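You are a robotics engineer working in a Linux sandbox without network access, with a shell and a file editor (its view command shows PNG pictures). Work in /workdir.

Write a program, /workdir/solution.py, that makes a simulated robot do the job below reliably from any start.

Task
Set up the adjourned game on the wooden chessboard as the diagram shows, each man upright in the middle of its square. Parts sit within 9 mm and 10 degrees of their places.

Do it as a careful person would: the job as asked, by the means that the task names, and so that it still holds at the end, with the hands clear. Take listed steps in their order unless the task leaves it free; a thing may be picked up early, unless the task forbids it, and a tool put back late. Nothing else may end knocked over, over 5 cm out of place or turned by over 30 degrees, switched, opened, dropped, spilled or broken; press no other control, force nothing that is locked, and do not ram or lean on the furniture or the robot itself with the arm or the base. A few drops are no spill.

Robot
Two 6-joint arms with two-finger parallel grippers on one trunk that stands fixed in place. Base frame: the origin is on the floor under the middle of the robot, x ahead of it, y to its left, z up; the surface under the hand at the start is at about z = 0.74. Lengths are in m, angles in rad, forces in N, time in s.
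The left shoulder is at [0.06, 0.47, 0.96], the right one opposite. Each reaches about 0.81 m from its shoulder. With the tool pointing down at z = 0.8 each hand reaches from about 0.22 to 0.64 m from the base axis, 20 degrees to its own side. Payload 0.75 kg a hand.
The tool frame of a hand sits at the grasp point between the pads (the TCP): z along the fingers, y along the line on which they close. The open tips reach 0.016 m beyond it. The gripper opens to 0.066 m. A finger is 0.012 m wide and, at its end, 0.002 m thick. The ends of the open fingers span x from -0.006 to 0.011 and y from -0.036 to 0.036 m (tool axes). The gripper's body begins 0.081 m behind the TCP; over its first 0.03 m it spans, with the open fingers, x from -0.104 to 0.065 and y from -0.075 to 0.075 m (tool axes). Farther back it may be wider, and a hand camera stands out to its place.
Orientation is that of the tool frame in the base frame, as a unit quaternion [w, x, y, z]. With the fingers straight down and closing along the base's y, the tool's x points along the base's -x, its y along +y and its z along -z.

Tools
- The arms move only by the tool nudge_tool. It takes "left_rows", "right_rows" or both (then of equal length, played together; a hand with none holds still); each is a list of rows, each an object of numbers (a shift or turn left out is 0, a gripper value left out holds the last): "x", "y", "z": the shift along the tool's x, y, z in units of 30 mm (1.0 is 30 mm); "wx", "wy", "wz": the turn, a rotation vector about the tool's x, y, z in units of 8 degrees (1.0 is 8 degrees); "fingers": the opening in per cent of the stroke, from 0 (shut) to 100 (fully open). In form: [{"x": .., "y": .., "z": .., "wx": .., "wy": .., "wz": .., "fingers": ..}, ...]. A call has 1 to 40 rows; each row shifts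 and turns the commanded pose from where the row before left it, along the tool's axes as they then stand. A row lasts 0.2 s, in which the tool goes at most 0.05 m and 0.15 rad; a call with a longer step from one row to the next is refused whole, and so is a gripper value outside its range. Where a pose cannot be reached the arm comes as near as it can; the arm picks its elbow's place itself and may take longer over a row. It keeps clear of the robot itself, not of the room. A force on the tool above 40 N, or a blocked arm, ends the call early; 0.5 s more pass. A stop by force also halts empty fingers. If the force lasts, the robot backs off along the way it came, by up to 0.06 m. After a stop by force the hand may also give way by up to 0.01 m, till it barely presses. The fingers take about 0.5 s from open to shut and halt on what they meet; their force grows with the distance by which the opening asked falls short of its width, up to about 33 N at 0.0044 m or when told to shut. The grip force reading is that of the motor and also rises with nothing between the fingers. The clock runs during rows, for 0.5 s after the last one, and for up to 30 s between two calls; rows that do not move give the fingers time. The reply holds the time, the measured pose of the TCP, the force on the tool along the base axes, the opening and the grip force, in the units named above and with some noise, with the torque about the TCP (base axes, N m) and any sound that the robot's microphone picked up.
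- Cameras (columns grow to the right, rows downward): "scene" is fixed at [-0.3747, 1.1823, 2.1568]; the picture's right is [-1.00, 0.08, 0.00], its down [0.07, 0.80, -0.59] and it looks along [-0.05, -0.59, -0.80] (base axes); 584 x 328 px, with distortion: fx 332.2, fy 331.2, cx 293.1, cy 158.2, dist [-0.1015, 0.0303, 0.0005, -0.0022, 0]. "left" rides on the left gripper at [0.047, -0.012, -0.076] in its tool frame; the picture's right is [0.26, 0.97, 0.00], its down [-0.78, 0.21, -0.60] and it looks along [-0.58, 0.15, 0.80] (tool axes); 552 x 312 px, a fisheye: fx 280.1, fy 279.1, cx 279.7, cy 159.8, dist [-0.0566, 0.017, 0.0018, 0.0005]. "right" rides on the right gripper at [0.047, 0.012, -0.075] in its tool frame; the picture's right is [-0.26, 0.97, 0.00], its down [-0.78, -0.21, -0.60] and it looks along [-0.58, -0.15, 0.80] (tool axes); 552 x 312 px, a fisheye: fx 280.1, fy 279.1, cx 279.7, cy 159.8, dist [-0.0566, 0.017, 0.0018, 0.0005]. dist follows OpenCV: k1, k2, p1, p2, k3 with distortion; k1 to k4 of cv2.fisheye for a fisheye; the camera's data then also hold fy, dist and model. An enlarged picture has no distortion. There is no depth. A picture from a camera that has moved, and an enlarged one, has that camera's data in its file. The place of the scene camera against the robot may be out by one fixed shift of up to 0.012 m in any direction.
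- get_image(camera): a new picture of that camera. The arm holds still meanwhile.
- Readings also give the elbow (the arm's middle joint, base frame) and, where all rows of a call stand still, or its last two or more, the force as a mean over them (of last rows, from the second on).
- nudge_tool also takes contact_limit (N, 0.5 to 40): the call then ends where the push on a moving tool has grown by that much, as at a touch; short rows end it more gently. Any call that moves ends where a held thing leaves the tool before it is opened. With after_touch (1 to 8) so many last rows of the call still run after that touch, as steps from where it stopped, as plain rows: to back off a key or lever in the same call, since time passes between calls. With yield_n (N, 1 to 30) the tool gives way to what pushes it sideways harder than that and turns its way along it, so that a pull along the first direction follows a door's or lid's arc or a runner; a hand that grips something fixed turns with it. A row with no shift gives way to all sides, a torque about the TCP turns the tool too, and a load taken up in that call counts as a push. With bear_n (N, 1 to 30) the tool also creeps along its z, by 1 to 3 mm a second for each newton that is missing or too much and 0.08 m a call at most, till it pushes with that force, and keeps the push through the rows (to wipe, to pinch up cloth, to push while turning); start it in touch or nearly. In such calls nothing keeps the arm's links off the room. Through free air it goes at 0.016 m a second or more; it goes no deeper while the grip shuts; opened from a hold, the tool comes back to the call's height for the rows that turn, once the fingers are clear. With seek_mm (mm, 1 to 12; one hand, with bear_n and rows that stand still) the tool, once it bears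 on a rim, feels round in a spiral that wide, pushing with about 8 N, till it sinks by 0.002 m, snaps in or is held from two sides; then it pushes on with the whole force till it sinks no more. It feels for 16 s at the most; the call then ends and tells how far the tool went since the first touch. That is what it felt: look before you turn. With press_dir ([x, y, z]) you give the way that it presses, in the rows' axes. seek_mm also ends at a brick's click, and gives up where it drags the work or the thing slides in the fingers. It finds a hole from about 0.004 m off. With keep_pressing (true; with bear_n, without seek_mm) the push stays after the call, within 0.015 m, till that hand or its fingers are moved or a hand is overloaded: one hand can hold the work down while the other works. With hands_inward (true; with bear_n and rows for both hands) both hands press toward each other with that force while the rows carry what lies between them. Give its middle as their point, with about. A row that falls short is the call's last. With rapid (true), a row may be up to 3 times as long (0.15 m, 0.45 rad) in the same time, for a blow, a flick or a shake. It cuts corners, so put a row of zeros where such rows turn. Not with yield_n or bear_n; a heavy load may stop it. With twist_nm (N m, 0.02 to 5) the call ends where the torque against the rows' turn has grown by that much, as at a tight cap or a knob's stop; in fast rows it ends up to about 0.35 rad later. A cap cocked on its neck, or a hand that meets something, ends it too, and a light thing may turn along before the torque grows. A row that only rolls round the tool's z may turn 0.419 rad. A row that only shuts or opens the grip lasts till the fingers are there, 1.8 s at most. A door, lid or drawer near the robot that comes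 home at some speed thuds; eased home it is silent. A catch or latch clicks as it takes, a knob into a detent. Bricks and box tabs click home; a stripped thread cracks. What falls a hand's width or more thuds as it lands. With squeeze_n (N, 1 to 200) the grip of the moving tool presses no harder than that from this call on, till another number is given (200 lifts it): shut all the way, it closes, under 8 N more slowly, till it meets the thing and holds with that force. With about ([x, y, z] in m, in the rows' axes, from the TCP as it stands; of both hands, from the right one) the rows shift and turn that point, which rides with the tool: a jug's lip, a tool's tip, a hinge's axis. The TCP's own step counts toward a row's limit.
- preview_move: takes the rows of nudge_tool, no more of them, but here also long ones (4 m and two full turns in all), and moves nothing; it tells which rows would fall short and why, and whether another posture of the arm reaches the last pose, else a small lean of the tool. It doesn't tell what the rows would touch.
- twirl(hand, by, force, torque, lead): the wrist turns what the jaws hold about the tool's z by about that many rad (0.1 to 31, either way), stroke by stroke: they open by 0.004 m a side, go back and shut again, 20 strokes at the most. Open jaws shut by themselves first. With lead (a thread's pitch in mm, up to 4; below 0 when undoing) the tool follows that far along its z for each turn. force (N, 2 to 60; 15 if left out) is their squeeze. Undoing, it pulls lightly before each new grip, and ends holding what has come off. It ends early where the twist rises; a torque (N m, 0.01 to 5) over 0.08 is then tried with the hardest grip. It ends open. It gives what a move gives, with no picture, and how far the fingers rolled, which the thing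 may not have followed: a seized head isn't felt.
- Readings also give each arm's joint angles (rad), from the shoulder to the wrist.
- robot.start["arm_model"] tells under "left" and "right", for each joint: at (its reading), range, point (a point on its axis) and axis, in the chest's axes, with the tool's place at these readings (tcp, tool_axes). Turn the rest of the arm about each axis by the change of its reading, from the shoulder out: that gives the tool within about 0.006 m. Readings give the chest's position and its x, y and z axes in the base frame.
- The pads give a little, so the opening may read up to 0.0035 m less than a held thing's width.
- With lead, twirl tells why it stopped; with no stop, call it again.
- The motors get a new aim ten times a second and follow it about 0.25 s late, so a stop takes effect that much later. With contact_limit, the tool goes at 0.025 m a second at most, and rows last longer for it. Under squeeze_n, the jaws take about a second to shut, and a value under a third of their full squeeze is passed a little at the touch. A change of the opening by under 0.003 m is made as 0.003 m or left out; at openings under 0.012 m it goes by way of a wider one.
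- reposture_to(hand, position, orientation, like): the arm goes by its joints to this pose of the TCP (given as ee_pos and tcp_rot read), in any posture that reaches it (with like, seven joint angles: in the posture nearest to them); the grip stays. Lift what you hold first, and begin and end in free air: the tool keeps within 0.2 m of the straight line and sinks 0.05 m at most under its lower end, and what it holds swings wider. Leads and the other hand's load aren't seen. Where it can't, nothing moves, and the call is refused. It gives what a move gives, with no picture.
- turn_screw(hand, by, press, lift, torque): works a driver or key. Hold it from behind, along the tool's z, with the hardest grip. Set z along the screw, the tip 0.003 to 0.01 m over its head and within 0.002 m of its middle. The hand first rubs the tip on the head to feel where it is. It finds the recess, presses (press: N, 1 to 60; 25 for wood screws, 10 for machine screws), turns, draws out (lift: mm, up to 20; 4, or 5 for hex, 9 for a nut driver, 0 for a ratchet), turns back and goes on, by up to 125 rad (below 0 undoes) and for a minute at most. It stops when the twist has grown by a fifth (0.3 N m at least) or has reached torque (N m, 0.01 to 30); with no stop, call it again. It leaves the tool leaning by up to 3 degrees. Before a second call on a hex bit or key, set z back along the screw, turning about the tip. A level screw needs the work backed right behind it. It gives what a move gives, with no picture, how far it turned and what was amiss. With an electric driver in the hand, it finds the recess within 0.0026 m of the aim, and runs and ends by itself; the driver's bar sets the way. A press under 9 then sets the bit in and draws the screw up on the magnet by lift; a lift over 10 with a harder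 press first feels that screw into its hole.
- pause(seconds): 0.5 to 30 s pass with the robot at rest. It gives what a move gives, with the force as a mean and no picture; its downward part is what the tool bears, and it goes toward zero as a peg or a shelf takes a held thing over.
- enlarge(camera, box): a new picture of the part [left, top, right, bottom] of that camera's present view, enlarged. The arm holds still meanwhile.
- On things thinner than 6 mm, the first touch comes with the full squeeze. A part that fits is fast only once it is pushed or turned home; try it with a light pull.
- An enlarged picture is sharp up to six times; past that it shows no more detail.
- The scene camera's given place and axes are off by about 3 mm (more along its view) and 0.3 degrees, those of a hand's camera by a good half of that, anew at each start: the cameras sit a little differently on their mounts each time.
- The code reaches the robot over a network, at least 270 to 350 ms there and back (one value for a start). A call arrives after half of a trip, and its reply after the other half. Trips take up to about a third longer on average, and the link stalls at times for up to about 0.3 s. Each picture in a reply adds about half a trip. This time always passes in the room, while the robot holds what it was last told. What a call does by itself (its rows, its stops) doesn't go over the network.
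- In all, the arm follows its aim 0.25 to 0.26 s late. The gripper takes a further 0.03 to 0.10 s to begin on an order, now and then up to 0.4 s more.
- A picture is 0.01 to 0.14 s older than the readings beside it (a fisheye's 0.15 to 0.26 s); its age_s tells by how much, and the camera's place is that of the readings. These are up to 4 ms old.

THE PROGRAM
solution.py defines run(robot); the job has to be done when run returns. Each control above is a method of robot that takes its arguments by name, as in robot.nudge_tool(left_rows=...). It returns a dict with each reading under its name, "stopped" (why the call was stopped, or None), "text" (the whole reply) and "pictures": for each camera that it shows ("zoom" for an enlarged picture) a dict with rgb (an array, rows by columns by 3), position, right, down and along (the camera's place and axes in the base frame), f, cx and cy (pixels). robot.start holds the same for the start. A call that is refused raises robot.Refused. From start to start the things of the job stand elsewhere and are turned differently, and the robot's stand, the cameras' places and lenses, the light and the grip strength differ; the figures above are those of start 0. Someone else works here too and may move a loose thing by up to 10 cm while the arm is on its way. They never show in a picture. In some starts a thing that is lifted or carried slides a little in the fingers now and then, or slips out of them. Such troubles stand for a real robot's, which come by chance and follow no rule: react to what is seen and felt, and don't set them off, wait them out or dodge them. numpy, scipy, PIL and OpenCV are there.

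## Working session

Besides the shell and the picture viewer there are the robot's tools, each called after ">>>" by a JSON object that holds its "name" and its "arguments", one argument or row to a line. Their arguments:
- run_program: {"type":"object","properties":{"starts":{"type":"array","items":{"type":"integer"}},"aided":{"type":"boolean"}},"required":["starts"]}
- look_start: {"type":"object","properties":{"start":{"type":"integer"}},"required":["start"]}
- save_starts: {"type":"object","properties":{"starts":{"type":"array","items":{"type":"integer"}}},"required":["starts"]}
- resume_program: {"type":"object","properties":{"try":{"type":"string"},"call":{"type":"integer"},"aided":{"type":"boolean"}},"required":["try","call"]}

Start 0 reads:
t: 0.0
left_ee_pos: [0.3521, 0.0151, 0.998]
left_tcp_rot: [-0.007, 0.003, 1.0, 0.01]
left_contact_force: [0.3, -0.7, 0.1]
left_torque: [0.05, 0.05, -0.01]
left_opening: 0.066
left_grip_force: 0.1
left_joint angles: [0.998, 0.778, 0.0, 0.571, 0.002, 1.817, 0.993]
left_elbow: [0.197, 0.2569, 1.1319]
right_ee_pos: [0.39, -0.3878, 1.0315]
right_tcp_rot: [-0.01, -0.001, 1.0, -0.003]
right_contact_force: [-0.6, -0.2, 0.1]
right_torque: [0.01, 0.02, 0.05]
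right_opening: 0.066
right_grip_force: 0.1
right_joint angles: [0.244, -0.047, 0.0, 1.721, 0.0, 1.487, 0.243]
right_elbow: [0.1039, -0.4591, 1.262]
chest position: [-0.0002, 0.0, 0.9599]
chest axes: [[1.0, 0.0, 0.0], [0.0, 1.0, 0.0], [0.0, 0.0, 1.0]]
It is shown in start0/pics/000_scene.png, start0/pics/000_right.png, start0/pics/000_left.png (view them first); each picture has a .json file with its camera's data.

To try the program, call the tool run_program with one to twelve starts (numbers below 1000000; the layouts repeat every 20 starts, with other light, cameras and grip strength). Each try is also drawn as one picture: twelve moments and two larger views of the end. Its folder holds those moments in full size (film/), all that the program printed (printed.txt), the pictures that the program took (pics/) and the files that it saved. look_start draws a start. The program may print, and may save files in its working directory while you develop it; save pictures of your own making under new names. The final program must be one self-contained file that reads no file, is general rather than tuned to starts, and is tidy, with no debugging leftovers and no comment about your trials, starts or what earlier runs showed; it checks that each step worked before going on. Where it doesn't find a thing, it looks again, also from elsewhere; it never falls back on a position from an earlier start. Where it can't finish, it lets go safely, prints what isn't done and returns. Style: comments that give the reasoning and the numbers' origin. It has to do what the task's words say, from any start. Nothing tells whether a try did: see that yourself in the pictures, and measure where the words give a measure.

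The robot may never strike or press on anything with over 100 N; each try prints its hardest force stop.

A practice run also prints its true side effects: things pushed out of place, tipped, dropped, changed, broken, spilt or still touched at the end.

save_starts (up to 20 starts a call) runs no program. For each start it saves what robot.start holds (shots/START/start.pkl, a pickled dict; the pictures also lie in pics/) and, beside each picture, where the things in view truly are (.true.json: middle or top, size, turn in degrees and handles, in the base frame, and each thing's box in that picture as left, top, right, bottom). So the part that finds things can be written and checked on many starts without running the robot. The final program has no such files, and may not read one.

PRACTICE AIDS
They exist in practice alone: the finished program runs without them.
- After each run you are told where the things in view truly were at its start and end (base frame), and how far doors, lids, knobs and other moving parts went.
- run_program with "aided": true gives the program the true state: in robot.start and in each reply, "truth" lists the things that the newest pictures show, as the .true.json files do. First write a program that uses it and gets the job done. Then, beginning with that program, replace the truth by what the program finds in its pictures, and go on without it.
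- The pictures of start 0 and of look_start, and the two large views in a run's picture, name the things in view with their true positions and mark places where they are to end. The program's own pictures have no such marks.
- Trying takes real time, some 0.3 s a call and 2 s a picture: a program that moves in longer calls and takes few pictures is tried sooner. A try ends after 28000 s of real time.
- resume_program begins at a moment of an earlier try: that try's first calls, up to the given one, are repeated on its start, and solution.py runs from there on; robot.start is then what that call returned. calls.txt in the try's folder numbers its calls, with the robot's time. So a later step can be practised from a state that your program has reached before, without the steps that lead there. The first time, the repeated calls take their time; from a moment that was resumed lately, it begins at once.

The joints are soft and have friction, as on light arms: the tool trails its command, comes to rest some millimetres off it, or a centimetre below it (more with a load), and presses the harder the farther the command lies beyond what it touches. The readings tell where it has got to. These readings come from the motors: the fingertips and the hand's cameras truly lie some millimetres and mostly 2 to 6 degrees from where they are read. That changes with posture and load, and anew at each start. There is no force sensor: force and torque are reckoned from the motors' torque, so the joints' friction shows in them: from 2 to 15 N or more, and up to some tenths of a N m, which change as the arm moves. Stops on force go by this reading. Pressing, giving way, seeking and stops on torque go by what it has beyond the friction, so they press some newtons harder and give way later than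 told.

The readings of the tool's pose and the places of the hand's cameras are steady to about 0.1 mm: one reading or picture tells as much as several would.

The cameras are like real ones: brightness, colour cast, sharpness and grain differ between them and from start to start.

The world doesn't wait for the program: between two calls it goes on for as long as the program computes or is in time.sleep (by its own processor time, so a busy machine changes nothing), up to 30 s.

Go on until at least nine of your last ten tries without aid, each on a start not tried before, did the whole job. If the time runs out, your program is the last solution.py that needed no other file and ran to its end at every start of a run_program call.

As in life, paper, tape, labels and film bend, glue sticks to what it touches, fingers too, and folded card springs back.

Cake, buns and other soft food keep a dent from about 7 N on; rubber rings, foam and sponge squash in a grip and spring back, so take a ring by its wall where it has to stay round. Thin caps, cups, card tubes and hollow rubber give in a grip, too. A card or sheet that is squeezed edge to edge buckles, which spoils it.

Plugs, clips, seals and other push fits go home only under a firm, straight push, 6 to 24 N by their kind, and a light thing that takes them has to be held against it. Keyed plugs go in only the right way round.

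```bash
cd /workdir; ls -laR . | head -60; nproc; free -g; python3 -V; python3 -c "import cv2, scipy, numpy; print(cv2.__version__, scipy.__version__, numpy.__version__)"; pip list 2>/dev/null
```

```text
.:
total 16
drwxr-xr-x  4 agent agent 4096 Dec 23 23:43 .
drwxr-xr-x 22 root  root  4096 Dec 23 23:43 ..
drwxr-xr-x  2 agent agent 4096 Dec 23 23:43 pics
drwxr-xr-x  3 agent agent 4096 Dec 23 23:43 start0

./pics:
total 8
drwxr-xr-x 2 agent agent 4096 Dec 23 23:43 .
drwxr-xr-x 4 agent agent 4096 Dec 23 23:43 ..

./start0:
total 12
drwxr-xr-x 3 agent agent 4096 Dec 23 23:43 .
drwxr-xr-x 4 agent agent 4096 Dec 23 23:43 ..
drwxr-xr-x 2 agent agent 4096 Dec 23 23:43 pics

./start0/pics:
total 816
drwxr-xr-x 2 agent agent   4096 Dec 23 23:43 .
drwxr-xr-x 3 agent agent   4096 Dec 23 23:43 ..
-rw-r--r-- 1 agent agent    272 Jan  1  1970 000_left.json
-rw-r--r-- 1 agent agent 260839 Jan  1  1970 000_left.png
-rw-r--r-- 1 agent agent    275 Jan  1  1970 000_right.json
-rw-r--r-- 1 agent agent 282443 Jan  1  1970 000_right.png
-rw-r--r-- 1 agent agent    278 Jan  1  1970 000_scene.json
-rw-r--r-- 1 agent agent 269149 Jan  1  1970 000_scene.png
2
               total        used        free      shared  buff/cache   available
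Mem:               3           0           3           0           0           3
Swap:              0           0           0
Python 3.13.15
4.12.0 1.16.1 2.3.5
```

View /workdir/start0/pics/000_scene.png

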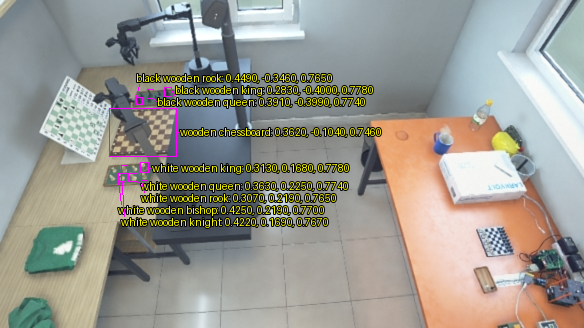

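View /workdir/start0/pics/000_right.png

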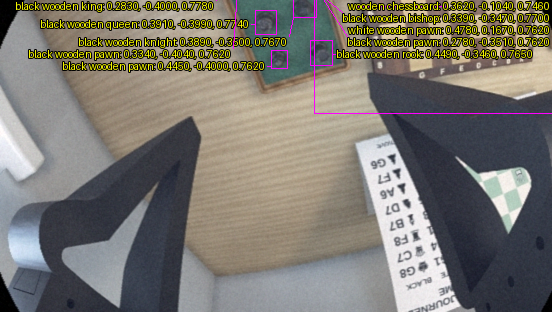

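View /workdir/start0/pics/000_left.png

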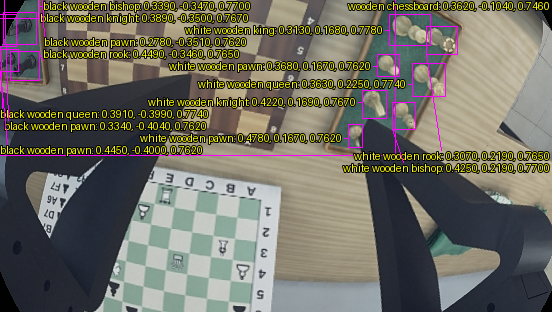

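>>> {"name": "save_starts", "arguments": {
  "starts": [0,1,2,3,4,5,6,7,8,9,10,11,12,13,14,15,16,17,18,19]
}}

```text
shots/0: start.pkl, pics/000_scene.true.json, pics/000_right.true.json, pics/000_left.true.json
shots/1: start.pkl, pics/000_scene.true.json, pics/000_right.true.json, pics/000_left.true.json
shots/2: start.pkl, pics/000_scene.true.json, pics/000_right.true.json, pics/000_left.true.json
shots/3: start.pkl, pics/000_scene.true.json, pics/000_right.true.json, pics/000_left.true.json
shots/4: start.pkl, pics/000_scene.true.json, pics/000_right.true.json, pics/000_left.true.json
shots/5: start.pkl, pics/000_scene.true.json, pics/000_right.true.json, pics/000_left.true.json
shots/6: start.pkl, pics/000_scene.true.json, pics/000_right.true.json, pics/000_left.true.json
shots/7: start.pkl, pics/000_scene.true.json, pics/000_right.true.json, pics/000_left.true.json
shots/8: start.pkl, pics/000_scene.true.json, pics/000_right.true.json, pics/000_left.true.json
shots/9: start.pkl, pics/000_scene.true.json, pics/000_right.true.json, pics/000_left.true.json
shots/10: start.pkl, pics/000_scene.true.json, pics/000_right.true.json, pics/000_left.true.json
shots/11: start.pkl, pics/000_scene.true.json, pics/000_right.true.json, pics/000_left.true.json
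shots/12: start.pkl, pics/000_scene.true.json, pics/000_right.true.json, pics/000_left.true.json
shots/13: start.pkl, pics/000_scene.true.json, pics/000_right.true.json, pics/000_left.true.json
shots/14: start.pkl, pics/000_scene.true.json, pics/000_right.true.json, pics/000_left.true.json
shots/15: start.pkl, pics/000_scene.true.json, pics/000_right.true.json, pics/000_left.true.json
shots/16: start.pkl, pics/000_scene.true.json, pics/000_right.true.json, pics/000_left.true.json
shots/17: start.pkl, pics/000_scene.true.json, pics/000_right.true.json, pics/000_left.true.json
shots/18: start.pkl, pics/000_scene.true.json, pics/000_right.true.json, pics/000_left.true.json
shots/19: start.pkl, pics/000_scene.true.json, pics/000_right.true.json, pics/000_left.true.json
```

```bash
cd /workdir; ls -R shots/0; cat shots/0/pics/000_scene.true.json; echo; python3 -c "
import pickle
d=pickle.load(open('shots/0/start.pkl','rb'))
for k,v in d.items():
    if k=='pictures':
        for c,p in v.items(): print(c,{a:(b if a!='rgb' else (b.shape,b.dtype)) for a,b in p.items()})
    else: print(k,':',v)
"
```

```text
shots/0:
pics
start.pkl

shots/0/pics:
000_left.json
000_left.png
000_left.true.json
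000_right.json
000_right.png
000_right.true.json
000_scene.json
000_scene.png
000_scene.true.json
{"time_s": 0.0, "things": [{"name": "wooden chessboard", "centre": [0.362, -0.104, 0.746], "size": [0.34, 0.34, 0.013], "yaw": -91.0, "tilt": 0, "foot_top_z": [0.74, 0.753], "box": [109, 108, 176, 156]}, {"name": "white wooden king", "centre": [0.313, 0.168, 0.778], "size": [0.027, 0.027, 0.066], "yaw": -108.0, "tilt": 0, "foot_top_z": [0.745, 0.811], "box": [140, 162, 148, 172]}, {"name": "white wooden queen", "centre": [0.363, 0.225, 0.774], "size": [0.026, 0.026, 0.058], "yaw": 113.0, "tilt": 0, "foot_top_z": [0.745, 0.803], "box": [128, 173, 137, 181]}, {"name": "white wooden rook", "centre": [0.307, 0.219, 0.765], "size": [0.024, 0.024, 0.04], "yaw": -75.0, "tilt": 0, "foot_top_z": [0.745, 0.784], "box": [141, 172, 147, 180]}, {"name": "white wooden bishop", "centre": [0.425, 0.219, 0.77], "size": [0.024, 0.024, 0.05], "yaw": -144.0, "tilt": 0, "foot_top_z": [0.745, 0.795], "box": [118, 173, 125, 181]}, {"name": "white wooden knight", "centre": [0.422, 0.169, 0.767], "size": [0.024, 0.024, 0.044], "yaw": 37.0, "tilt": 0, "foot_top_z": [0.745, 0.789], "box": [121, 165, 127, 173]}, {"name": "white wooden pawn", "centre": [0.368, 0.167, 0.762], "size": [0.021, 0.021, 0.034], "yaw": 116.0, "tilt": 0, "foot_top_z": [0.745, 0.779]}, {"name": "white wooden pawn", "centre": [0.478, 0.167, 0.762], "size": [0.021, 0.021, 0.034], "yaw": -140.0, "tilt": 0, "foot_top_z": [0.745, 0.779]}, {"name": "black wooden king", "centre": [0.283, -0.4, 0.778], "size": [0.027, 0.027, 0.066], "yaw": -176.0, "tilt": 0, "foot_top_z": [0.745, 0.811], "box": [164, 87, 171, 96]}, {"name": "black wooden queen", "centre": [0.391, -0.399, 0.774], "size": [0.026, 0.026, 0.058], "yaw": 15.0, "tilt": 0, "foot_top_z":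 [0.745, 0.803], "box": [147, 89, 153, 98]}, {"name": "black wooden rook", "centre": [0.449, -0.346, 0.765], "size": [0.024, 0.024, 0.04], "yaw": -126.0, "tilt": 0, "foot_top_z": [0.745, 0.784], "box": [136, 97, 142, 104]}, {"name": "black wooden bishop", "centre": [0.339, -0.347, 0.77], "size": [0.024, 0.024, 0.05], "yaw": -133.0, "tilt": 0, "foot_top_z": [0.745, 0.795]}, {"name": "black wooden knight", "centre": [0.389, -0.35, 0.767], "size": [0.024, 0.024, 0.044], "yaw": 88.0, "tilt": 0, "foot_top_z": [0.745, 0.789]}, {"name": "black wooden pawn", "centre": [0.334, -0.404, 0.762], "size": [0.021, 0.021, 0.034], "yaw": -89.0, "tilt": 0, "foot_top_z": [0.745, 0.779]}, {"name": "black wooden pawn", "centre": [0.445, -0.4, 0.762], "size": [0.021, 0.021, 0.034], "yaw": -151.0, "tilt": 0, "foot_top_z": [0.745, 0.779]}, {"name": "black wooden pawn", "centre": [0.278, -0.351, 0.762], "size": [0.021, 0.021, 0.034], "yaw": 170.0, "tilt": 0, "foot_top_z": [0.745, 0.779]}]}
stopped : None
text : t: 0.0
left_ee_pos: [0.3521, 0.0151, 0.998]
left_tcp_rot: [-0.007, 0.003, 1.0, 0.01]
left_contact_force: [0.3, -0.7, 0.1]
left_torque: [0.05, 0.05, -0.01]
left_opening: 0.066
left_grip_force: 0.1
left_joint angles: [0.998, 0.778, 0.0, 0.571, 0.002, 1.817, 0.993]
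left_elbow: [0.197, 0.2569, 1.1319]
right_ee_pos: [0.39, -0.3878, 1.0315]
right_tcp_rot: [-0.01, -0.001, 1.0, -0.003]
right_contact_force: [-0.6, -0.2, 0.1]
right_torque: [0.01, 0.02, 0.05]
right_opening: 0.066
right_grip_force: 0.1
right_joint angles: [0.244, -0.047, 0.0, 1.721, 0.0, 1.487, 0.243]
right_elbow: [0.1039, -0.4591, 1.262]
chest position: [-0.0002, 0.0, 0.9599]
chest axes: [[1.0, 0.0, 0.0], [0.0, 1.0, 0.0], [0.0, 0.0, 1.0]]
t : 0.0
left_ee_pos : [0.3521, 0.0151, 0.998]
left_tcp_rot : [-0.007, 0.003, 1.0, 0.01]
left_contact_force : [0.3, -0.7, 0.1]
left_torque : [0.05, 0.05, -0.01]
left_opening : 0.066
left_grip_force : 0.1
left_joint angles : [0.998, 0.778, 0.0, 0.571, 0.002, 1.817, 0.993]
left_elbow : [0.197, 0.2569, 1.1319]
right_ee_pos : [0.39, -0.3878, 1.0315]
right_tcp_rot : [-0.01, -0.001, 1.0, -0.003]
right_contact_force : [-0.6, -0.2, 0.1]
right_torque : [0.01, 0.02, 0.05]
right_opening : 0.066
right_grip_force : 0.1
right_joint angles : [0.244, -0.047, 0.0, 1.721, 0.0, 1.487, 0.243]
right_elbow : [0.1039, -0.4591, 1.262]
chest position : [-0.0002, 0.0, 0.9599]
chest axes : [[1.0, 0.0, 0.0], [0.0, 1.0, 0.0], [0.0, 0.0, 1.0]]
scene {'position': array([-0.3747,  1.1823,  2.1568]), 'right': array([-0.9966,  0.0819,  0.    ]), 'down': array([ 0.0659,  0.8022, -0.5934]), 'along': array([-0.0486, -0.5914, -0.8049]), 'f': 332.2, 'cx': 293.1, 'cy': 158.2, 'fy': 331.2, 'dist': array([-0.1015,  0.0303,  0.0005, -0.0022,  0.    ]), 'model': 'radial', 'age_s': 0.066, 'rgb': ((328, 584, 3), dtype('uint8'))}
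right {'position': array([ 0.3443, -0.3739,  1.1086]), 'right': array([ 0.2547,  0.9669, -0.0104]), 'down': array([ 0.7874, -0.2012,  0.5827]), 'along': array([ 0.5613, -0.1566, -0.8126]), 'f': 280.1, 'cx': 279.7, 'cy': 159.8, 'fy': 279.1, 'dist': array([-0.0566,  0.017 ,  0.0018,  0.0005]), 'model': 'fisheye', 'age_s': 0.16, 'rgb': ((312, 552, 3), dtype('uint8'))}
left {'position': array([3.0730e-01, 8.0000e-04, 1.0747e+00]), 'right': array([-0.2507,  0.9678,  0.0233]), 'down': array([0.7861, 0.1894, 0.5884]), 'along': array([ 0.565 ,  0.1658, -0.8082]), 'f': 280.1, 'cx': 279.7, 'cy': 159.8, 'fy': 279.1, 'dist': array([-0.0566,  0.017 ,  0.0018,  0.0005]), 'model': 'fisheye', 'age_s': 0.194, 'rgb': ((312, 552, 3), dtype('uint8'))}
arm_model : {'left': {'at': [0.9992, 0.77859, 0.0, 0.57107, 0.00192, 1.81759, 0.99362], 'range': [[-3.05433, 3.05433], [-1.81514, 1.22173], [0.0, 0.0], [0.03491, 3.10669], [-3.05433, 3.05433], [-1.8326, 2.19911], [-3.05433, 3.05433]], 'point': [[0.06, 0.47, -0.048], [0.06, 0.47, 0.0], [0.06, 0.47, 0.0], [0.1969, 0.2572, 0.1718], [0.3025, 0.0931, 0.2157], [0.3552, 0.011, 0.2376], [0.3536, 0.0131, 0.1329]], 'axis': [[0.0, 0.0, -1.0], [0.841, 0.541, 0.0], [0.0, 0.0, 0.0], [0.841, 0.541, 0.0], [-0.5278, 0.8205, -0.2195], [0.8413, 0.5406, -0.0019], [0.0154, -0.0204, 0.9997]], 'slides': [False, False, False, False, False, False, False], 'tcp': [0.3522, 0.0151, 0.0379], 'tool_axes': [[-0.9999, 0.0052, 0.0147], [0.0055, 0.9998, 0.0203], [-0.0146, 0.0204, -0.9997]]}, 'right': {'at': [0.24452, -0.04625, 0.0, 1.72142, -0.0007, 1.48667, 0.24278], 'range': [[-3.05433, 3.05433], [-1.81514, 1.22173], [0.0, 0.0], [0.03491, 3.10669], [-3.05433, 3.05433], [-1.8326, 2.19911], [-3.05433, 3.05433]], 'point': [[0.06, -0.47, -0.0481], [0.06, -0.47, 0.0], [0.06, -0.47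, 0.0], [0.1042, -0.459, 0.3024], [0.2972, -0.4108, 0.2816], [0.3937, -0.3867, 0.2712], [0.3917, -0.3873, 0.1665]], 'axis': [[0.0, 0.0, 1.0], [-0.2421, 0.9702, 0.0], [0.0, 0.0, 0.0], [-0.2421, 0.9702, 0.0], [0.965, 0.2408, -0.1041], [-0.2422, 0.9702, -0.0007], [-0.0193, -0.0055, -0.9998]], 'slides': [False, False, False, False, False, False, False], 'tcp': [0.39, -0.3878, 0.0715], 'tool_axes': [[-0.9998, -0.001, 0.0185], [-0.0011, 1.0, -0.0055], [-0.0185, -0.0055, -0.9998]]}}
```

```bash
cd /workdir; mkdir -p dev out; cat > dev/list.py <<'E'
import json,pickle,glob
for s in range(20):
    d=pickle.load(open(f'shots/{s}/start.pkl','rb'))
    th={}
    for c in ['scene','left','right']:
        for t in json.load(open(f'shots/{s}/pics/000_{c}.true.json'))['things']:
            th[(t['name'],tuple(t.get('centre',t.get('top',[]))))]=t
    print('==',s,d['left_ee_pos'],d['right_ee_pos'],d['chest position'],d['pictures']['scene']['position'],d['pictures']['scene']['f'],d['pictures']['left']['f'],d['pictures']['left']['rgb'].shape,d['pictures']['scene']['rgb'].shape, d['arm_model']['left']['point'][1])
    for t in th.values():
        if s<3 or 'board' in t['name'] or 'king' in t['name'] or not any(k in t['name'] for k in ['queen','rook','bishop','knight','pawn']): print('   ',{k:v for k,v in t.items() if k!='box'})
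    print('   ', ' '.join(sorted(t['name'][0]+{'king':'K','queen':'Q','rook':'R','bishop':'B','knight':'N','pawn':'P'}.get(t['name'].split()[-1],'') for t in th.values())))
E
python3 dev/list.py
```

```text
== 0 [0.3521, 0.0151, 0.998] [0.39, -0.3878, 1.0315] [-0.0002, 0.0, 0.9599] [-0.3747  1.1823  2.1568] 332.2 280.1 (312, 552, 3) (328, 584, 3) [0.06, 0.47, 0.0]
    {'name': 'wooden chessboard', 'centre': [0.362, -0.104, 0.746], 'size': [0.34, 0.34, 0.013], 'yaw': -91.0, 'tilt': 0, 'foot_top_z': [0.74, 0.753]}
    {'name': 'white wooden king', 'centre': [0.313, 0.168, 0.778], 'size': [0.027, 0.027, 0.066], 'yaw': -108.0, 'tilt': 0, 'foot_top_z': [0.745, 0.811]}
    {'name': 'white wooden queen', 'centre': [0.363, 0.225, 0.774], 'size': [0.026, 0.026, 0.058], 'yaw': 113.0, 'tilt': 0, 'foot_top_z': [0.745, 0.803]}
    {'name': 'white wooden rook', 'centre': [0.307, 0.219, 0.765], 'size': [0.024, 0.024, 0.04], 'yaw': -75.0, 'tilt': 0, 'foot_top_z': [0.745, 0.784]}
    {'name': 'white wooden bishop', 'centre': [0.425, 0.219, 0.77], 'size': [0.024, 0.024, 0.05], 'yaw': -144.0, 'tilt': 0, 'foot_top_z': [0.745, 0.795]}
    {'name': 'white wooden knight', 'centre': [0.422, 0.169, 0.767], 'size': [0.024, 0.024, 0.044], 'yaw': 37.0, 'tilt': 0, 'foot_top_z': [0.745, 0.789]}
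    {'name': 'white wooden pawn', 'centre': [0.368, 0.167, 0.762], 'size': [0.021, 0.021, 0.034], 'yaw': 116.0, 'tilt': 0, 'foot_top_z': [0.745, 0.779]}
    {'name': 'white wooden pawn', 'centre': [0.478, 0.167, 0.762], 'size': [0.021, 0.021, 0.034], 'yaw': -140.0, 'tilt': 0, 'foot_top_z': [0.745, 0.779]}
    {'name': 'black wooden king', 'centre': [0.283, -0.4, 0.778], 'size': [0.027, 0.027, 0.066], 'yaw': -176.0, 'tilt': 0, 'foot_top_z': [0.745, 0.811]}
    {'name': 'black wooden queen', 'centre': [0.391, -0.399, 0.774], 'size': [0.026, 0.026, 0.058], 'yaw': 15.0, 'tilt': 0, 'foot_top_z': [0.745, 0.803]}
    {'name': 'black wooden rook', 'centre': [0.449, -0.346, 0.765], 'size': [0.024, 0.024, 0.04], 'yaw': -126.0, 'tilt': 0, 'foot_top_z': [0.745, 0.784]}
    {'name': 'black wooden bishop', 'centre': [0.339, -0.347, 0.77], 'size': [0.024, 0.024, 0.05], 'yaw': -133.0, 'tilt': 0, 'foot_top_z': [0.745, 0.795]}
    {'name': 'black wooden knight', 'centre': [0.389, -0.35, 0.767], 'size': [0.024, 0.024, 0.044], 'yaw': 88.0, 'tilt': 0, 'foot_top_z': [0.745, 0.789]}
    {'name': 'black wooden pawn', 'centre': [0.334, -0.404, 0.762], 'size': [0.021, 0.021, 0.034], 'yaw': -89.0, 'tilt': 0, 'foot_top_z': [0.745, 0.779]}
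    {'name': 'black wooden pawn', 'centre': [0.445, -0.4, 0.762], 'size': [0.021, 0.021, 0.034], 'yaw': -151.0, 'tilt': 0, 'foot_top_z': [0.745, 0.779]}
    {'name': 'black wooden pawn', 'centre': [0.278, -0.351, 0.762], 'size': [0.021, 0.021, 0.034], 'yaw': 170.0, 'tilt': 0, 'foot_top_z': [0.745, 0.779]}
    bB bK bN bP bP bP bQ bR w wB wK wN wP wP wQ wR
== 1 [0.3929, 0.1397, 0.9743] [0.3576, -0.216, 1.0356] [0.0001, 0.0001, 0.9601] [-0.5548  1.3654  2.063 ] 323.2 280.1 (312, 552, 3) (328, 584, 3) [0.06, 0.47, 0.0]
    {'name': 'wooden chessboard', 'centre': [0.424, -0.007, 0.746], 'size': [0.34, 0.34, 0.013], 'yaw': -88.0, 'tilt': 0, 'foot_top_z': [0.74, 0.753]}
    {'name': 'white wooden king', 'centre': [0.364, 0.234, 0.778], 'size': [0.027, 0.027, 0.066], 'yaw': -102.0, 'tilt': 0, 'foot_top_z': [0.745, 0.811]}
    {'name': 'white wooden queen', 'centre': [0.407, 0.296, 0.774], 'size': [0.026, 0.026, 0.058], 'yaw': 120.0, 'tilt': 0, 'foot_top_z': [0.745, 0.803]}
    {'name': 'white wooden rook', 'centre': [0.352, 0.284, 0.765], 'size': [0.024, 0.024, 0.04], 'yaw': -68.0, 'tilt': 0, 'foot_top_z': [0.745, 0.784]}
    {'name': 'white wooden bishop', 'centre': [0.469, 0.298, 0.77], 'size': [0.024, 0.024, 0.05], 'yaw': -137.0, 'tilt': 0, 'foot_top_z': [0.745, 0.795]}
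    {'name': 'white wooden knight', 'centre': [0.473, 0.247, 0.767], 'size': [0.024, 0.024, 0.044], 'yaw': 44.0, 'tilt': 0, 'foot_top_z': [0.745, 0.789]}
    {'name': 'white wooden pawn', 'centre': [0.419, 0.239, 0.762], 'size': [0.021, 0.021, 0.034], 'yaw': 122.0, 'tilt': 0, 'foot_top_z': [0.745, 0.779]}
    {'name': 'white wooden pawn', 'centre': [0.528, 0.252, 0.762], 'size': [0.021, 0.021, 0.034], 'yaw': -133.0, 'tilt': 0, 'foot_top_z': [0.745, 0.779]}
    {'name': 'white wooden pawn', 'centre': [0.519, 0.303, 0.762], 'size': [0.021, 0.021, 0.034], 'yaw': -151.0, 'tilt': 0, 'foot_top_z': [0.745, 0.779]}
    {'name': 'black wooden king', 'centre': [0.377, -0.304, 0.778], 'size': [0.027, 0.027, 0.066], 'yaw': -179.0, 'tilt': 0, 'foot_top_z': [0.745, 0.811]}
    {'name': 'black wooden queen', 'centre': [0.486, -0.309, 0.774], 'size': [0.026, 0.026, 0.058], 'yaw': 12.0, 'tilt': 0, 'foot_top_z': [0.745, 0.803]}
    {'name': 'black wooden rook', 'centre': [0.547, -0.259, 0.765], 'size': [0.024, 0.024, 0.04], 'yaw': -130.0, 'tilt': 0, 'foot_top_z': [0.745, 0.784]}
    {'name': 'black wooden bishop', 'centre': [0.436, -0.254, 0.77], 'size': [0.024, 0.024, 0.05], 'yaw': -136.0, 'tilt': 0, 'foot_top_z': [0.745, 0.795]}
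    {'name': 'black wooden knight', 'centre': [0.486, -0.26, 0.767], 'size': [0.024, 0.024, 0.044], 'yaw': 85.0, 'tilt': 0, 'foot_top_z': [0.745, 0.789]}
    {'name': 'black wooden pawn', 'centre': [0.428, -0.311, 0.762], 'size': [0.021, 0.021, 0.034], 'yaw': -93.0, 'tilt': 0, 'foot_top_z': [0.745, 0.779]}
    {'name': 'black wooden pawn', 'centre': [0.539, -0.313, 0.762], 'size': [0.021, 0.021, 0.034], 'yaw': -155.0, 'tilt': 0, 'foot_top_z': [0.745, 0.779]}
    bB bK bN bP bP bQ bR w wB wK wN wP wP wP wQ wR
== 2 [0.3442, 0.0778, 1.0271] [0.3498, -0.2278, 0.9895] [-0.0002, -0.0, 0.9601] [-0.1042  1.6181  1.7023] 303.2 280.1 (312, 552, 3) (328, 584, 3) [0.06, 0.47, 0.0]
    {'name': 'wooden chessboard', 'centre': [0.389, -0.019, 0.746], 'size': [0.34, 0.34, 0.013], 'yaw': -92.0, 'tilt': 0, 'foot_top_z': [0.74, 0.753]}
    {'name': 'white wooden king', 'centre': [0.343, 0.267, 0.778], 'size': [0.027, 0.027, 0.066], 'yaw': -125.0, 'tilt': 0, 'foot_top_z': [0.745, 0.811]}
    {'name': 'white wooden queen', 'centre': [0.406, 0.307, 0.774], 'size': [0.026, 0.026, 0.058], 'yaw': 97.0, 'tilt': 0, 'foot_top_z': [0.745, 0.803]}
    {'name': 'white wooden rook', 'centre': [0.351, 0.318, 0.765], 'size': [0.024, 0.024, 0.04], 'yaw': -91.0, 'tilt': 0, 'foot_top_z': [0.745, 0.784]}
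    {'name': 'white wooden bishop', 'centre': [0.464, 0.285, 0.77], 'size': [0.024, 0.024, 0.05], 'yaw': -160.0, 'tilt': 0, 'foot_top_z': [0.745, 0.795]}
    {'name': 'white wooden knight', 'centre': [0.447, 0.237, 0.767], 'size': [0.024, 0.024, 0.044], 'yaw': 21.0, 'tilt': 0, 'foot_top_z': [0.745, 0.789]}
    {'name': 'white wooden pawn', 'centre': [0.395, 0.25, 0.762], 'size': [0.021, 0.021, 0.034], 'yaw': 99.0, 'tilt': 0, 'foot_top_z': [0.745, 0.779]}
    {'name': 'white wooden pawn', 'centre': [0.501, 0.22, 0.762], 'size': [0.021, 0.021, 0.034], 'yaw': -156.0, 'tilt': 0, 'foot_top_z': [0.745, 0.779]}
    {'name': 'white wooden pawn', 'centre': [0.512, 0.269, 0.762], 'size': [0.021, 0.021, 0.034], 'yaw': -174.0, 'tilt': 0, 'foot_top_z': [0.745, 0.779]}
    {'name': 'black wooden king', 'centre': [0.374, -0.339, 0.778], 'size': [0.027, 0.027, 0.066], 'yaw': -177.0, 'tilt': 0, 'foot_top_z': [0.745, 0.811]}
    {'name': 'black wooden queen', 'centre': [0.483, -0.34, 0.774], 'size': [0.026, 0.026, 0.058], 'yaw': 14.0, 'tilt': 0, 'foot_top_z': [0.745, 0.803]}
    {'name': 'black wooden rook', 'centre': [0.541, -0.287, 0.765], 'size': [0.024, 0.024, 0.04], 'yaw': -127.0, 'tilt': 0, 'foot_top_z': [0.745, 0.784]}
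    {'name': 'black wooden bishop', 'centre': [0.431, -0.287, 0.77], 'size': [0.024, 0.024, 0.05], 'yaw': -134.0, 'tilt': 0, 'foot_top_z': [0.745, 0.795]}
    {'name': 'black wooden knight', 'centre': [0.48, -0.29, 0.767], 'size': [0.024, 0.024, 0.044], 'yaw': 87.0, 'tilt': 0, 'foot_top_z': [0.745, 0.789]}
    {'name': 'black wooden pawn', 'centre': [0.425, -0.344, 0.762], 'size': [0.021, 0.021, 0.034], 'yaw': -90.0, 'tilt': 0, 'foot_top_z': [0.745, 0.779]}
    {'name': 'black wooden pawn', 'centre': [0.536, -0.341, 0.762], 'size': [0.021, 0.021, 0.034], 'yaw': -152.0, 'tilt': 0, 'foot_top_z': [0.745, 0.779]}
    bB bK bN bP bP bQ bR w wB wK wN wP wP wP wQ wR
== 3 [0.2872, -0.0043, 0.9476] [0.3665, -0.3523, 1.0619] [0.0001, 0.0, 0.96] [-0.9279  1.0481  2.1326] 216.1 280.1 (312, 552, 3) (328, 584, 3) [0.06, 0.47, 0.0]
    {'name': 'wooden chessboard', 'centre': [0.35, -0.103, 0.746], 'size': [0.34, 0.34, 0.013], 'yaw': -91.0, 'tilt': 0, 'foot_top_z': [0.74, 0.753]}
    {'name': 'white wooden king', 'centre': [0.298, 0.152, 0.778], 'size': [0.027, 0.027, 0.066], 'yaw': -113.0, 'tilt': 0, 'foot_top_z': [0.745, 0.811]}
    {'name': 'black wooden king', 'centre': [0.333, -0.443, 0.778], 'size': [0.027, 0.027, 0.066], 'yaw': -178.0, 'tilt': 0, 'foot_top_z': [0.745, 0.811]}
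    bB bK bN bP bP bQ bR w wB wK wN wP wP wP wQ wR
== 4 [0.3478, 0.0571, 0.985] [0.4559, -0.3516, 1.0311] [-0.0, -0.0001, 0.9601] [-1.0062 -0.4884  2.196 ] 340.1 280.1 (312, 552, 3) (328, 584, 3) [0.06, 0.47, 0.0]
    {'name': 'wooden chessboard', 'centre': [0.348, -0.059, 0.746], 'size': [0.34, 0.34, 0.013], 'yaw': -91.0, 'tilt': 0, 'foot_top_z': [0.74, 0.753]}
    {'name': 'white wooden king', 'centre': [0.284, 0.208, 0.778], 'size': [0.027, 0.027, 0.066], 'yaw': -109.0, 'tilt': 0, 'foot_top_z': [0.745, 0.811]}
    {'name': 'black wooden king', 'centre': [0.328, -0.348, 0.778], 'size': [0.027, 0.027, 0.066], 'yaw': 180.0, 'tilt': 0, 'foot_top_z': [0.745, 0.811]}
    bB bK bN bP bP bP bQ bR w wB wK wN wP wP wQ wR
== 5 [0.288, -0.0142, 0.9471] [0.3336, -0.394, 1.0746] [0.0002, 0.0001, 0.9599] [-0.3302  1.2264  2.0996] 326.1 280.1 (312, 552, 3) (328, 584, 3) [0.06, 0.47, 0.0]
    {'name': 'wooden chessboard', 'centre': [0.372, -0.105, 0.746], 'size': [0.34, 0.34, 0.013], 'yaw': -93.0, 'tilt': 0, 'foot_top_z': [0.74, 0.753]}
    {'name': 'white wooden king', 'centre': [0.294, 0.164, 0.778], 'size': [0.027, 0.027, 0.066], 'yaw': -102.0, 'tilt': 0, 'foot_top_z': [0.745, 0.811]}
    {'name': 'black wooden king', 'centre': [0.284, -0.416, 0.778], 'size': [0.027, 0.027, 0.066], 'yaw': -178.0, 'tilt': 0, 'foot_top_z': [0.745, 0.811]}
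    bB bK bN bP bP bQ bR w wB wK wN wP wP wP wQ wR
== 6 [0.3524, 0.0132, 0.9823] [0.3415, -0.24, 1.002] [0.0001, 0.0001, 0.96] [-0.548   1.2679  2.1048] 324.7 280.1 (312, 552, 3) (328, 584, 3) [0.06, 0.47, 0.0]
    {'name': 'wooden chessboard', 'centre': [0.374, -0.058, 0.746], 'size': [0.34, 0.34, 0.013], 'yaw': -86.0, 'tilt': 0, 'foot_top_z': [0.74, 0.753]}
    {'name': 'white wooden king', 'centre': [0.299, 0.207, 0.778], 'size': [0.027, 0.027, 0.066], 'yaw': -104.0, 'tilt': 0, 'foot_top_z': [0.745, 0.811]}
    {'name': 'black wooden king', 'centre': [0.315, -0.388, 0.778], 'size': [0.027, 0.027, 0.066], 'yaw': -175.0, 'tilt': 0, 'foot_top_z': [0.745, 0.811]}
    bB bK bN bP bP bQ bR w wB wK wN wP wP wP wQ wR
== 7 [0.2796, 0.0747, 1.0547] [0.2637, -0.1182, 1.0703] [-0.0001, -0.0002, 0.96] [-0.6394  1.5517  1.8069] 338.0 280.1 (312, 552, 3) (328, 584, 3) [0.06, 0.47, 0.0]
    {'name': 'wooden chessboard', 'centre': [0.438, 0.004, 0.746], 'size': [0.34, 0.34, 0.013], 'yaw': -90.0, 'tilt': 0, 'foot_top_z': [0.74, 0.753]}
    {'name': 'white wooden king', 'centre': [0.349, 0.271, 0.778], 'size': [0.027, 0.027, 0.066], 'yaw': -110.0, 'tilt': 0, 'foot_top_z': [0.745, 0.811]}
    {'name': 'black wooden king', 'centre': [0.345, -0.314, 0.778], 'size': [0.027, 0.027, 0.066], 'yaw': 180.0, 'tilt': 0, 'foot_top_z': [0.745, 0.811]}
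    bB bK bN bP bP bQ bR w wB wK wN wP wP wP wQ wR
== 8 [0.2873, -0.0194, 0.9916] [0.3284, -0.3759, 1.0167] [-0.0, -0.0, 0.96] [-0.7619  1.5673  2.1883] 365.8 280.1 (312, 552, 3) (328, 584, 3) [0.06, 0.47, 0.0]
    {'name': 'wooden chessboard', 'centre': [0.423, -0.111, 0.746], 'size': [0.34, 0.34, 0.013], 'yaw': -91.0, 'tilt': 0, 'foot_top_z': [0.74, 0.753]}
    {'name': 'white wooden king', 'centre': [0.335, 0.118, 0.778], 'size': [0.027, 0.027, 0.066], 'yaw': -107.0, 'tilt': 0, 'foot_top_z': [0.745, 0.811]}
    {'name': 'black wooden king', 'centre': [0.368, -0.404, 0.778], 'size': [0.027, 0.027, 0.066], 'yaw': 175.0, 'tilt': 0, 'foot_top_z': [0.745, 0.811]}
    bB bK bN bP bP bQ bR w wB wK wN wP wP wP wQ wR
== 9 [0.3306, 0.1253, 1.0428] [0.3666, -0.1983, 0.9827] [-0.0001, 0.0, 0.96] [-0.8711  1.8883  1.853 ] 418.7 280.1 (312, 552, 3) (328, 584, 3) [0.06, 0.47, 0.0]
    {'name': 'wooden chessboard', 'centre': [0.358, -0.009, 0.746], 'size': [0.34, 0.34, 0.013], 'yaw': -92.0, 'tilt': 0, 'foot_top_z': [0.74, 0.753]}
    {'name': 'white wooden king', 'centre': [0.288, 0.277, 0.778], 'size': [0.027, 0.027, 0.066], 'yaw': -124.0, 'tilt': 0, 'foot_top_z': [0.745, 0.811]}
    {'name': 'black wooden king', 'centre': [0.289, -0.315, 0.778], 'size': [0.027, 0.027, 0.066], 'yaw': -171.0, 'tilt': 0, 'foot_top_z': [0.745, 0.811]}
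    bB bK bN bP bP bQ bR w wB wK wN wP wP wP wQ wR
== 10 [0.2831, 0.0586, 1.0706] [0.3847, -0.2412, 1.0362] [-0.0001, -0.0002, 0.96] [0.0056 1.4394 1.9133] 311.3 280.1 (312, 552, 3) (328, 584, 3) [0.06, 0.47, 0.0]
    {'name': 'wooden chessboard', 'centre': [0.535, -0.056, 0.746], 'size': [0.34, 0.34, 0.013], 'yaw': -88.0, 'tilt': 0, 'foot_top_z': [0.74, 0.753]}
    {'name': 'white wooden king', 'centre': [0.455, 0.184, 0.778], 'size': [0.027, 0.027, 0.066], 'yaw': -102.0, 'tilt': 0, 'foot_top_z': [0.745, 0.811]}
    {'name': 'black wooden king', 'centre': [0.462, -0.398, 0.778], 'size': [0.027, 0.027, 0.066], 'yaw': -170.0, 'tilt': 0, 'foot_top_z': [0.745, 0.811]}
    bB bK bN bP bP bQ bR w wB wK wN wP wP wP wQ wR
== 11 [0.3257, 0.1369, 1.0119] [0.3834, -0.1627, 0.9778] [-0.0001, -0.0001, 0.9599] [0.2734 1.3863 1.9542] 315.9 280.1 (312, 552, 3) (328, 584, 3) [0.06, 0.47, 0.0]
    {'name': 'wooden chessboard', 'centre': [0.451, -0.005, 0.746], 'size': [0.34, 0.34, 0.013], 'yaw': -91.0, 'tilt': 0, 'foot_top_z': [0.74, 0.753]}
    {'name': 'white wooden king', 'centre': [0.38, 0.273, 0.778], 'size': [0.027, 0.027, 0.066], 'yaw': -114.0, 'tilt': 0, 'foot_top_z': [0.745, 0.811]}
    {'name': 'black wooden king', 'centre': [0.406, -0.292, 0.778], 'size': [0.027, 0.027, 0.066], 'yaw': -176.0, 'tilt': 0, 'foot_top_z': [0.745, 0.811]}
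    bB bK bN bP bP bQ bR w wB wK wN wP wP wP wQ wR
== 12 [0.2873, 0.0327, 1.0546] [0.3833, -0.2549, 1.0492] [-0.0001, 0.0, 0.9599] [-0.8288  1.8406  1.8554] 418.7 280.1 (312, 552, 3) (328, 584, 3) [0.06, 0.47, 0.0]
    {'name': 'wooden chessboard', 'centre': [0.437, -0.057, 0.746], 'size': [0.34, 0.34, 0.013], 'yaw': -87.0, 'tilt': 0, 'foot_top_z': [0.74, 0.753]}
    {'name': 'white wooden king', 'centre': [0.355, 0.182, 0.778], 'size': [0.027, 0.027, 0.066], 'yaw': -102.0, 'tilt': 0, 'foot_top_z': [0.745, 0.811]}
    {'name': 'black wooden king', 'centre': [0.379, -0.388, 0.778], 'size': [0.027, 0.027, 0.066], 'yaw': -175.0, 'tilt': 0, 'foot_top_z': [0.745, 0.811]}
    bB bK bN bP bP bQ bR w wB wK wN wP wP wP wQ wR
== 13 [0.3417, 0.0888, 1.0233] [0.3556, -0.2186, 1.0426] [-0.0, -0.0001, 0.96] [-1.0238 -0.4822  2.135 ] 337.9 280.1 (312, 552, 3) (328, 584, 3) [0.06, 0.47, 0.0]
    {'name': 'wooden chessboard', 'centre': [0.436, -0.023, 0.746], 'size': [0.34, 0.34, 0.013], 'yaw': -90.0, 'tilt': 0, 'foot_top_z': [0.74, 0.753]}
    {'name': 'white wooden king', 'centre': [0.353, 0.235, 0.778], 'size': [0.027, 0.027, 0.066], 'yaw': -108.0, 'tilt': 0, 'foot_top_z': [0.745, 0.811]}
    {'name': 'black wooden king', 'centre': [0.379, -0.301, 0.778], 'size': [0.027, 0.027, 0.066], 'yaw': -175.0, 'tilt': 0, 'foot_top_z': [0.745, 0.811]}
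    bB bK bN bP bP bQ bR w wB wK wN wP wP wP wQ wR
== 14 [0.2884, -0.014, 1.0343] [0.3993, -0.4379, 0.9722] [-0.0001, 0.0001, 0.96] [-0.3129  1.3405  2.0091] 324.5 280.1 (312, 552, 3) (328, 584, 3) [0.06, 0.47, 0.0]
    {'name': 'wooden chessboard', 'centre': [0.422, -0.124, 0.746], 'size': [0.34, 0.34, 0.013], 'yaw': -90.0, 'tilt': 0, 'foot_top_z': [0.74, 0.753]}
    {'name': 'white wooden king', 'centre': [0.358, 0.145, 0.778], 'size': [0.027, 0.027, 0.066], 'yaw': -111.0, 'tilt': 0, 'foot_top_z': [0.745, 0.811]}
    {'name': 'black wooden king', 'centre': [0.371, -0.43, 0.778], 'size': [0.027, 0.027, 0.066], 'yaw': -174.0, 'tilt': 0, 'foot_top_z': [0.745, 0.811]}
    bB bK bN bP bP bQ bR w wB wK wN wP wP wP wQ wR
== 15 [0.3495, 0.0219, 1.0178] [0.3794, -0.2924, 1.0601] [0.0001, 0.0001, 0.96] [-0.5212  1.2006  2.1643] 323.4 280.1 (312, 552, 3) (328, 584, 3) [0.06, 0.47, 0.0]
    {'name': 'wooden chessboard', 'centre': [0.348, -0.07, 0.746], 'size': [0.34, 0.34, 0.013], 'yaw': -91.0, 'tilt': 0, 'foot_top_z': [0.74, 0.753]}
    {'name': 'white wooden king', 'centre': [0.288, 0.169, 0.778], 'size': [0.027, 0.027, 0.066], 'yaw': -102.0, 'tilt': 0, 'foot_top_z': [0.745, 0.811]}
    {'name': 'black wooden king', 'centre': [0.293, -0.364, 0.778], 'size': [0.027, 0.027, 0.066], 'yaw': -179.0, 'tilt': 0, 'foot_top_z': [0.745, 0.811]}
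    bB bK bN bP bP bQ bR w wB wK wN wP wP wP wQ wR
== 16 [0.3443, 0.0809, 1.0379] [0.3517, -0.2252, 1.0537] [-0.0001, 0.0002, 0.96] [-0.3448  1.6624  1.6912] 308.1 280.1 (312, 552, 3) (328, 584, 3) [0.06, 0.47, 0.0]
    {'name': 'wooden chessboard', 'centre': [0.39, -0.021, 0.746], 'size': [0.34, 0.34, 0.013], 'yaw': -89.0, 'tilt': 0, 'foot_top_z': [0.74, 0.753]}
    {'name': 'white wooden king', 'centre': [0.316, 0.25, 0.778], 'size': [0.027, 0.027, 0.066], 'yaw': -109.0, 'tilt': 0, 'foot_top_z': [0.745, 0.811]}
    {'name': 'black wooden king', 'centre': [0.304, -0.332, 0.778], 'size': [0.027, 0.027, 0.066], 'yaw': -175.0, 'tilt': 0, 'foot_top_z': [0.745, 0.811]}
    bB bK bN bP bP bQ bR w wB wK wN wP wP wP wQ wR
== 17 [0.2694, 0.1072, 1.0573] [0.3593, -0.2128, 1.0467] [-0.0001, 0.0001, 0.96] [-0.4189  1.2156  2.2074] 342.8 280.1 (312, 552, 3) (328, 584, 3) [0.06, 0.47, 0.0]
    {'name': 'wooden chessboard', 'centre': [0.428, -0.006, 0.746], 'size': [0.34, 0.34, 0.013], 'yaw': -86.0, 'tilt': 0, 'foot_top_z': [0.74, 0.753]}
    {'name': 'white wooden king', 'centre': [0.341, 0.247, 0.778], 'size': [0.027, 0.027, 0.066], 'yaw': -107.0, 'tilt': 0, 'foot_top_z': [0.745, 0.811]}
    {'name': 'black wooden king', 'centre': [0.345, -0.318, 0.778], 'size': [0.027, 0.027, 0.066], 'yaw': -175.0, 'tilt': 0, 'foot_top_z': [0.745, 0.811]}
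    bB bK bN bP bP bQ bR w wB wK wN wP wP wP wQ wR
== 18 [0.3378, 0.1026, 0.9846] [0.3151, -0.1605, 1.0339] [0.0001, -0.0001, 0.9601] [-0.3022  1.2554  2.1667] 333.1 280.1 (312, 552, 3) (328, 584, 3) [0.06, 0.47, 0.0]
    {'name': 'wooden chessboard', 'centre': [0.399, -0.013, 0.746], 'size': [0.34, 0.34, 0.013], 'yaw': -87.0, 'tilt': 0, 'foot_top_z': [0.74, 0.753]}
    {'name': 'white wooden king', 'centre': [0.335, 0.256, 0.778], 'size': [0.027, 0.027, 0.066], 'yaw': -112.0, 'tilt': 0, 'foot_top_z': [0.745, 0.811]}
    {'name': 'black wooden king', 'centre': [0.369, -0.334, 0.778], 'size': [0.027, 0.027, 0.066], 'yaw': -173.0, 'tilt': 0, 'foot_top_z': [0.745, 0.811]}
    bB bK bN bP bP bP bQ bR w wB wK wN wP wP wQ wR
== 19 [0.3289, 0.1285, 0.9942] [0.3647, -0.2031, 1.0394] [-0.0, -0.0, 0.96] [-0.7125  1.6312  2.2431] 365.9 280.1 (312, 552, 3) (328, 584, 3) [0.06, 0.47, 0.0]
    {'name': 'wooden chessboard', 'centre': [0.44, -0.012, 0.746], 'size': [0.34, 0.34, 0.013], 'yaw': -92.0, 'tilt': 0, 'foot_top_z': [0.74, 0.753]}
    {'name': 'white wooden king', 'centre': [0.359, 0.253, 0.778], 'size': [0.027, 0.027, 0.066], 'yaw': -115.0, 'tilt': 0, 'foot_top_z': [0.745, 0.811]}
    {'name': 'black wooden king', 'centre': [0.361, -0.301, 0.778], 'size': [0.027, 0.027, 0.066], 'yaw': -177.0, 'tilt': 0, 'foot_top_z': [0.745, 0.811]}
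    bB bK bN bP bP bQ bR w wB wK wN wP wP wP wQ wR
```

```bash
cd /workdir; cat > dev/mont.py <<'E'
import pickle,numpy as np,cv2
for c in ['scene','left','right']:
  for h in range(2):
    ims=[cv2.resize(pickle.load(open(f'shots/{s}/start.pkl','rb'))['pictures'][c]['rgb'],(584,328)) for s in range(h*10,h*10+10)]
    ims+= [ims[0]*0]*2
    m=np.vstack([np.hstack(ims[i*3:i*3+3]) for i in range(4)])
    cv2.imwrite(f'out/m_{c}{h}.png',m[...,::-1])
E
python3 dev/mont.py
```

```text
(no output)
```

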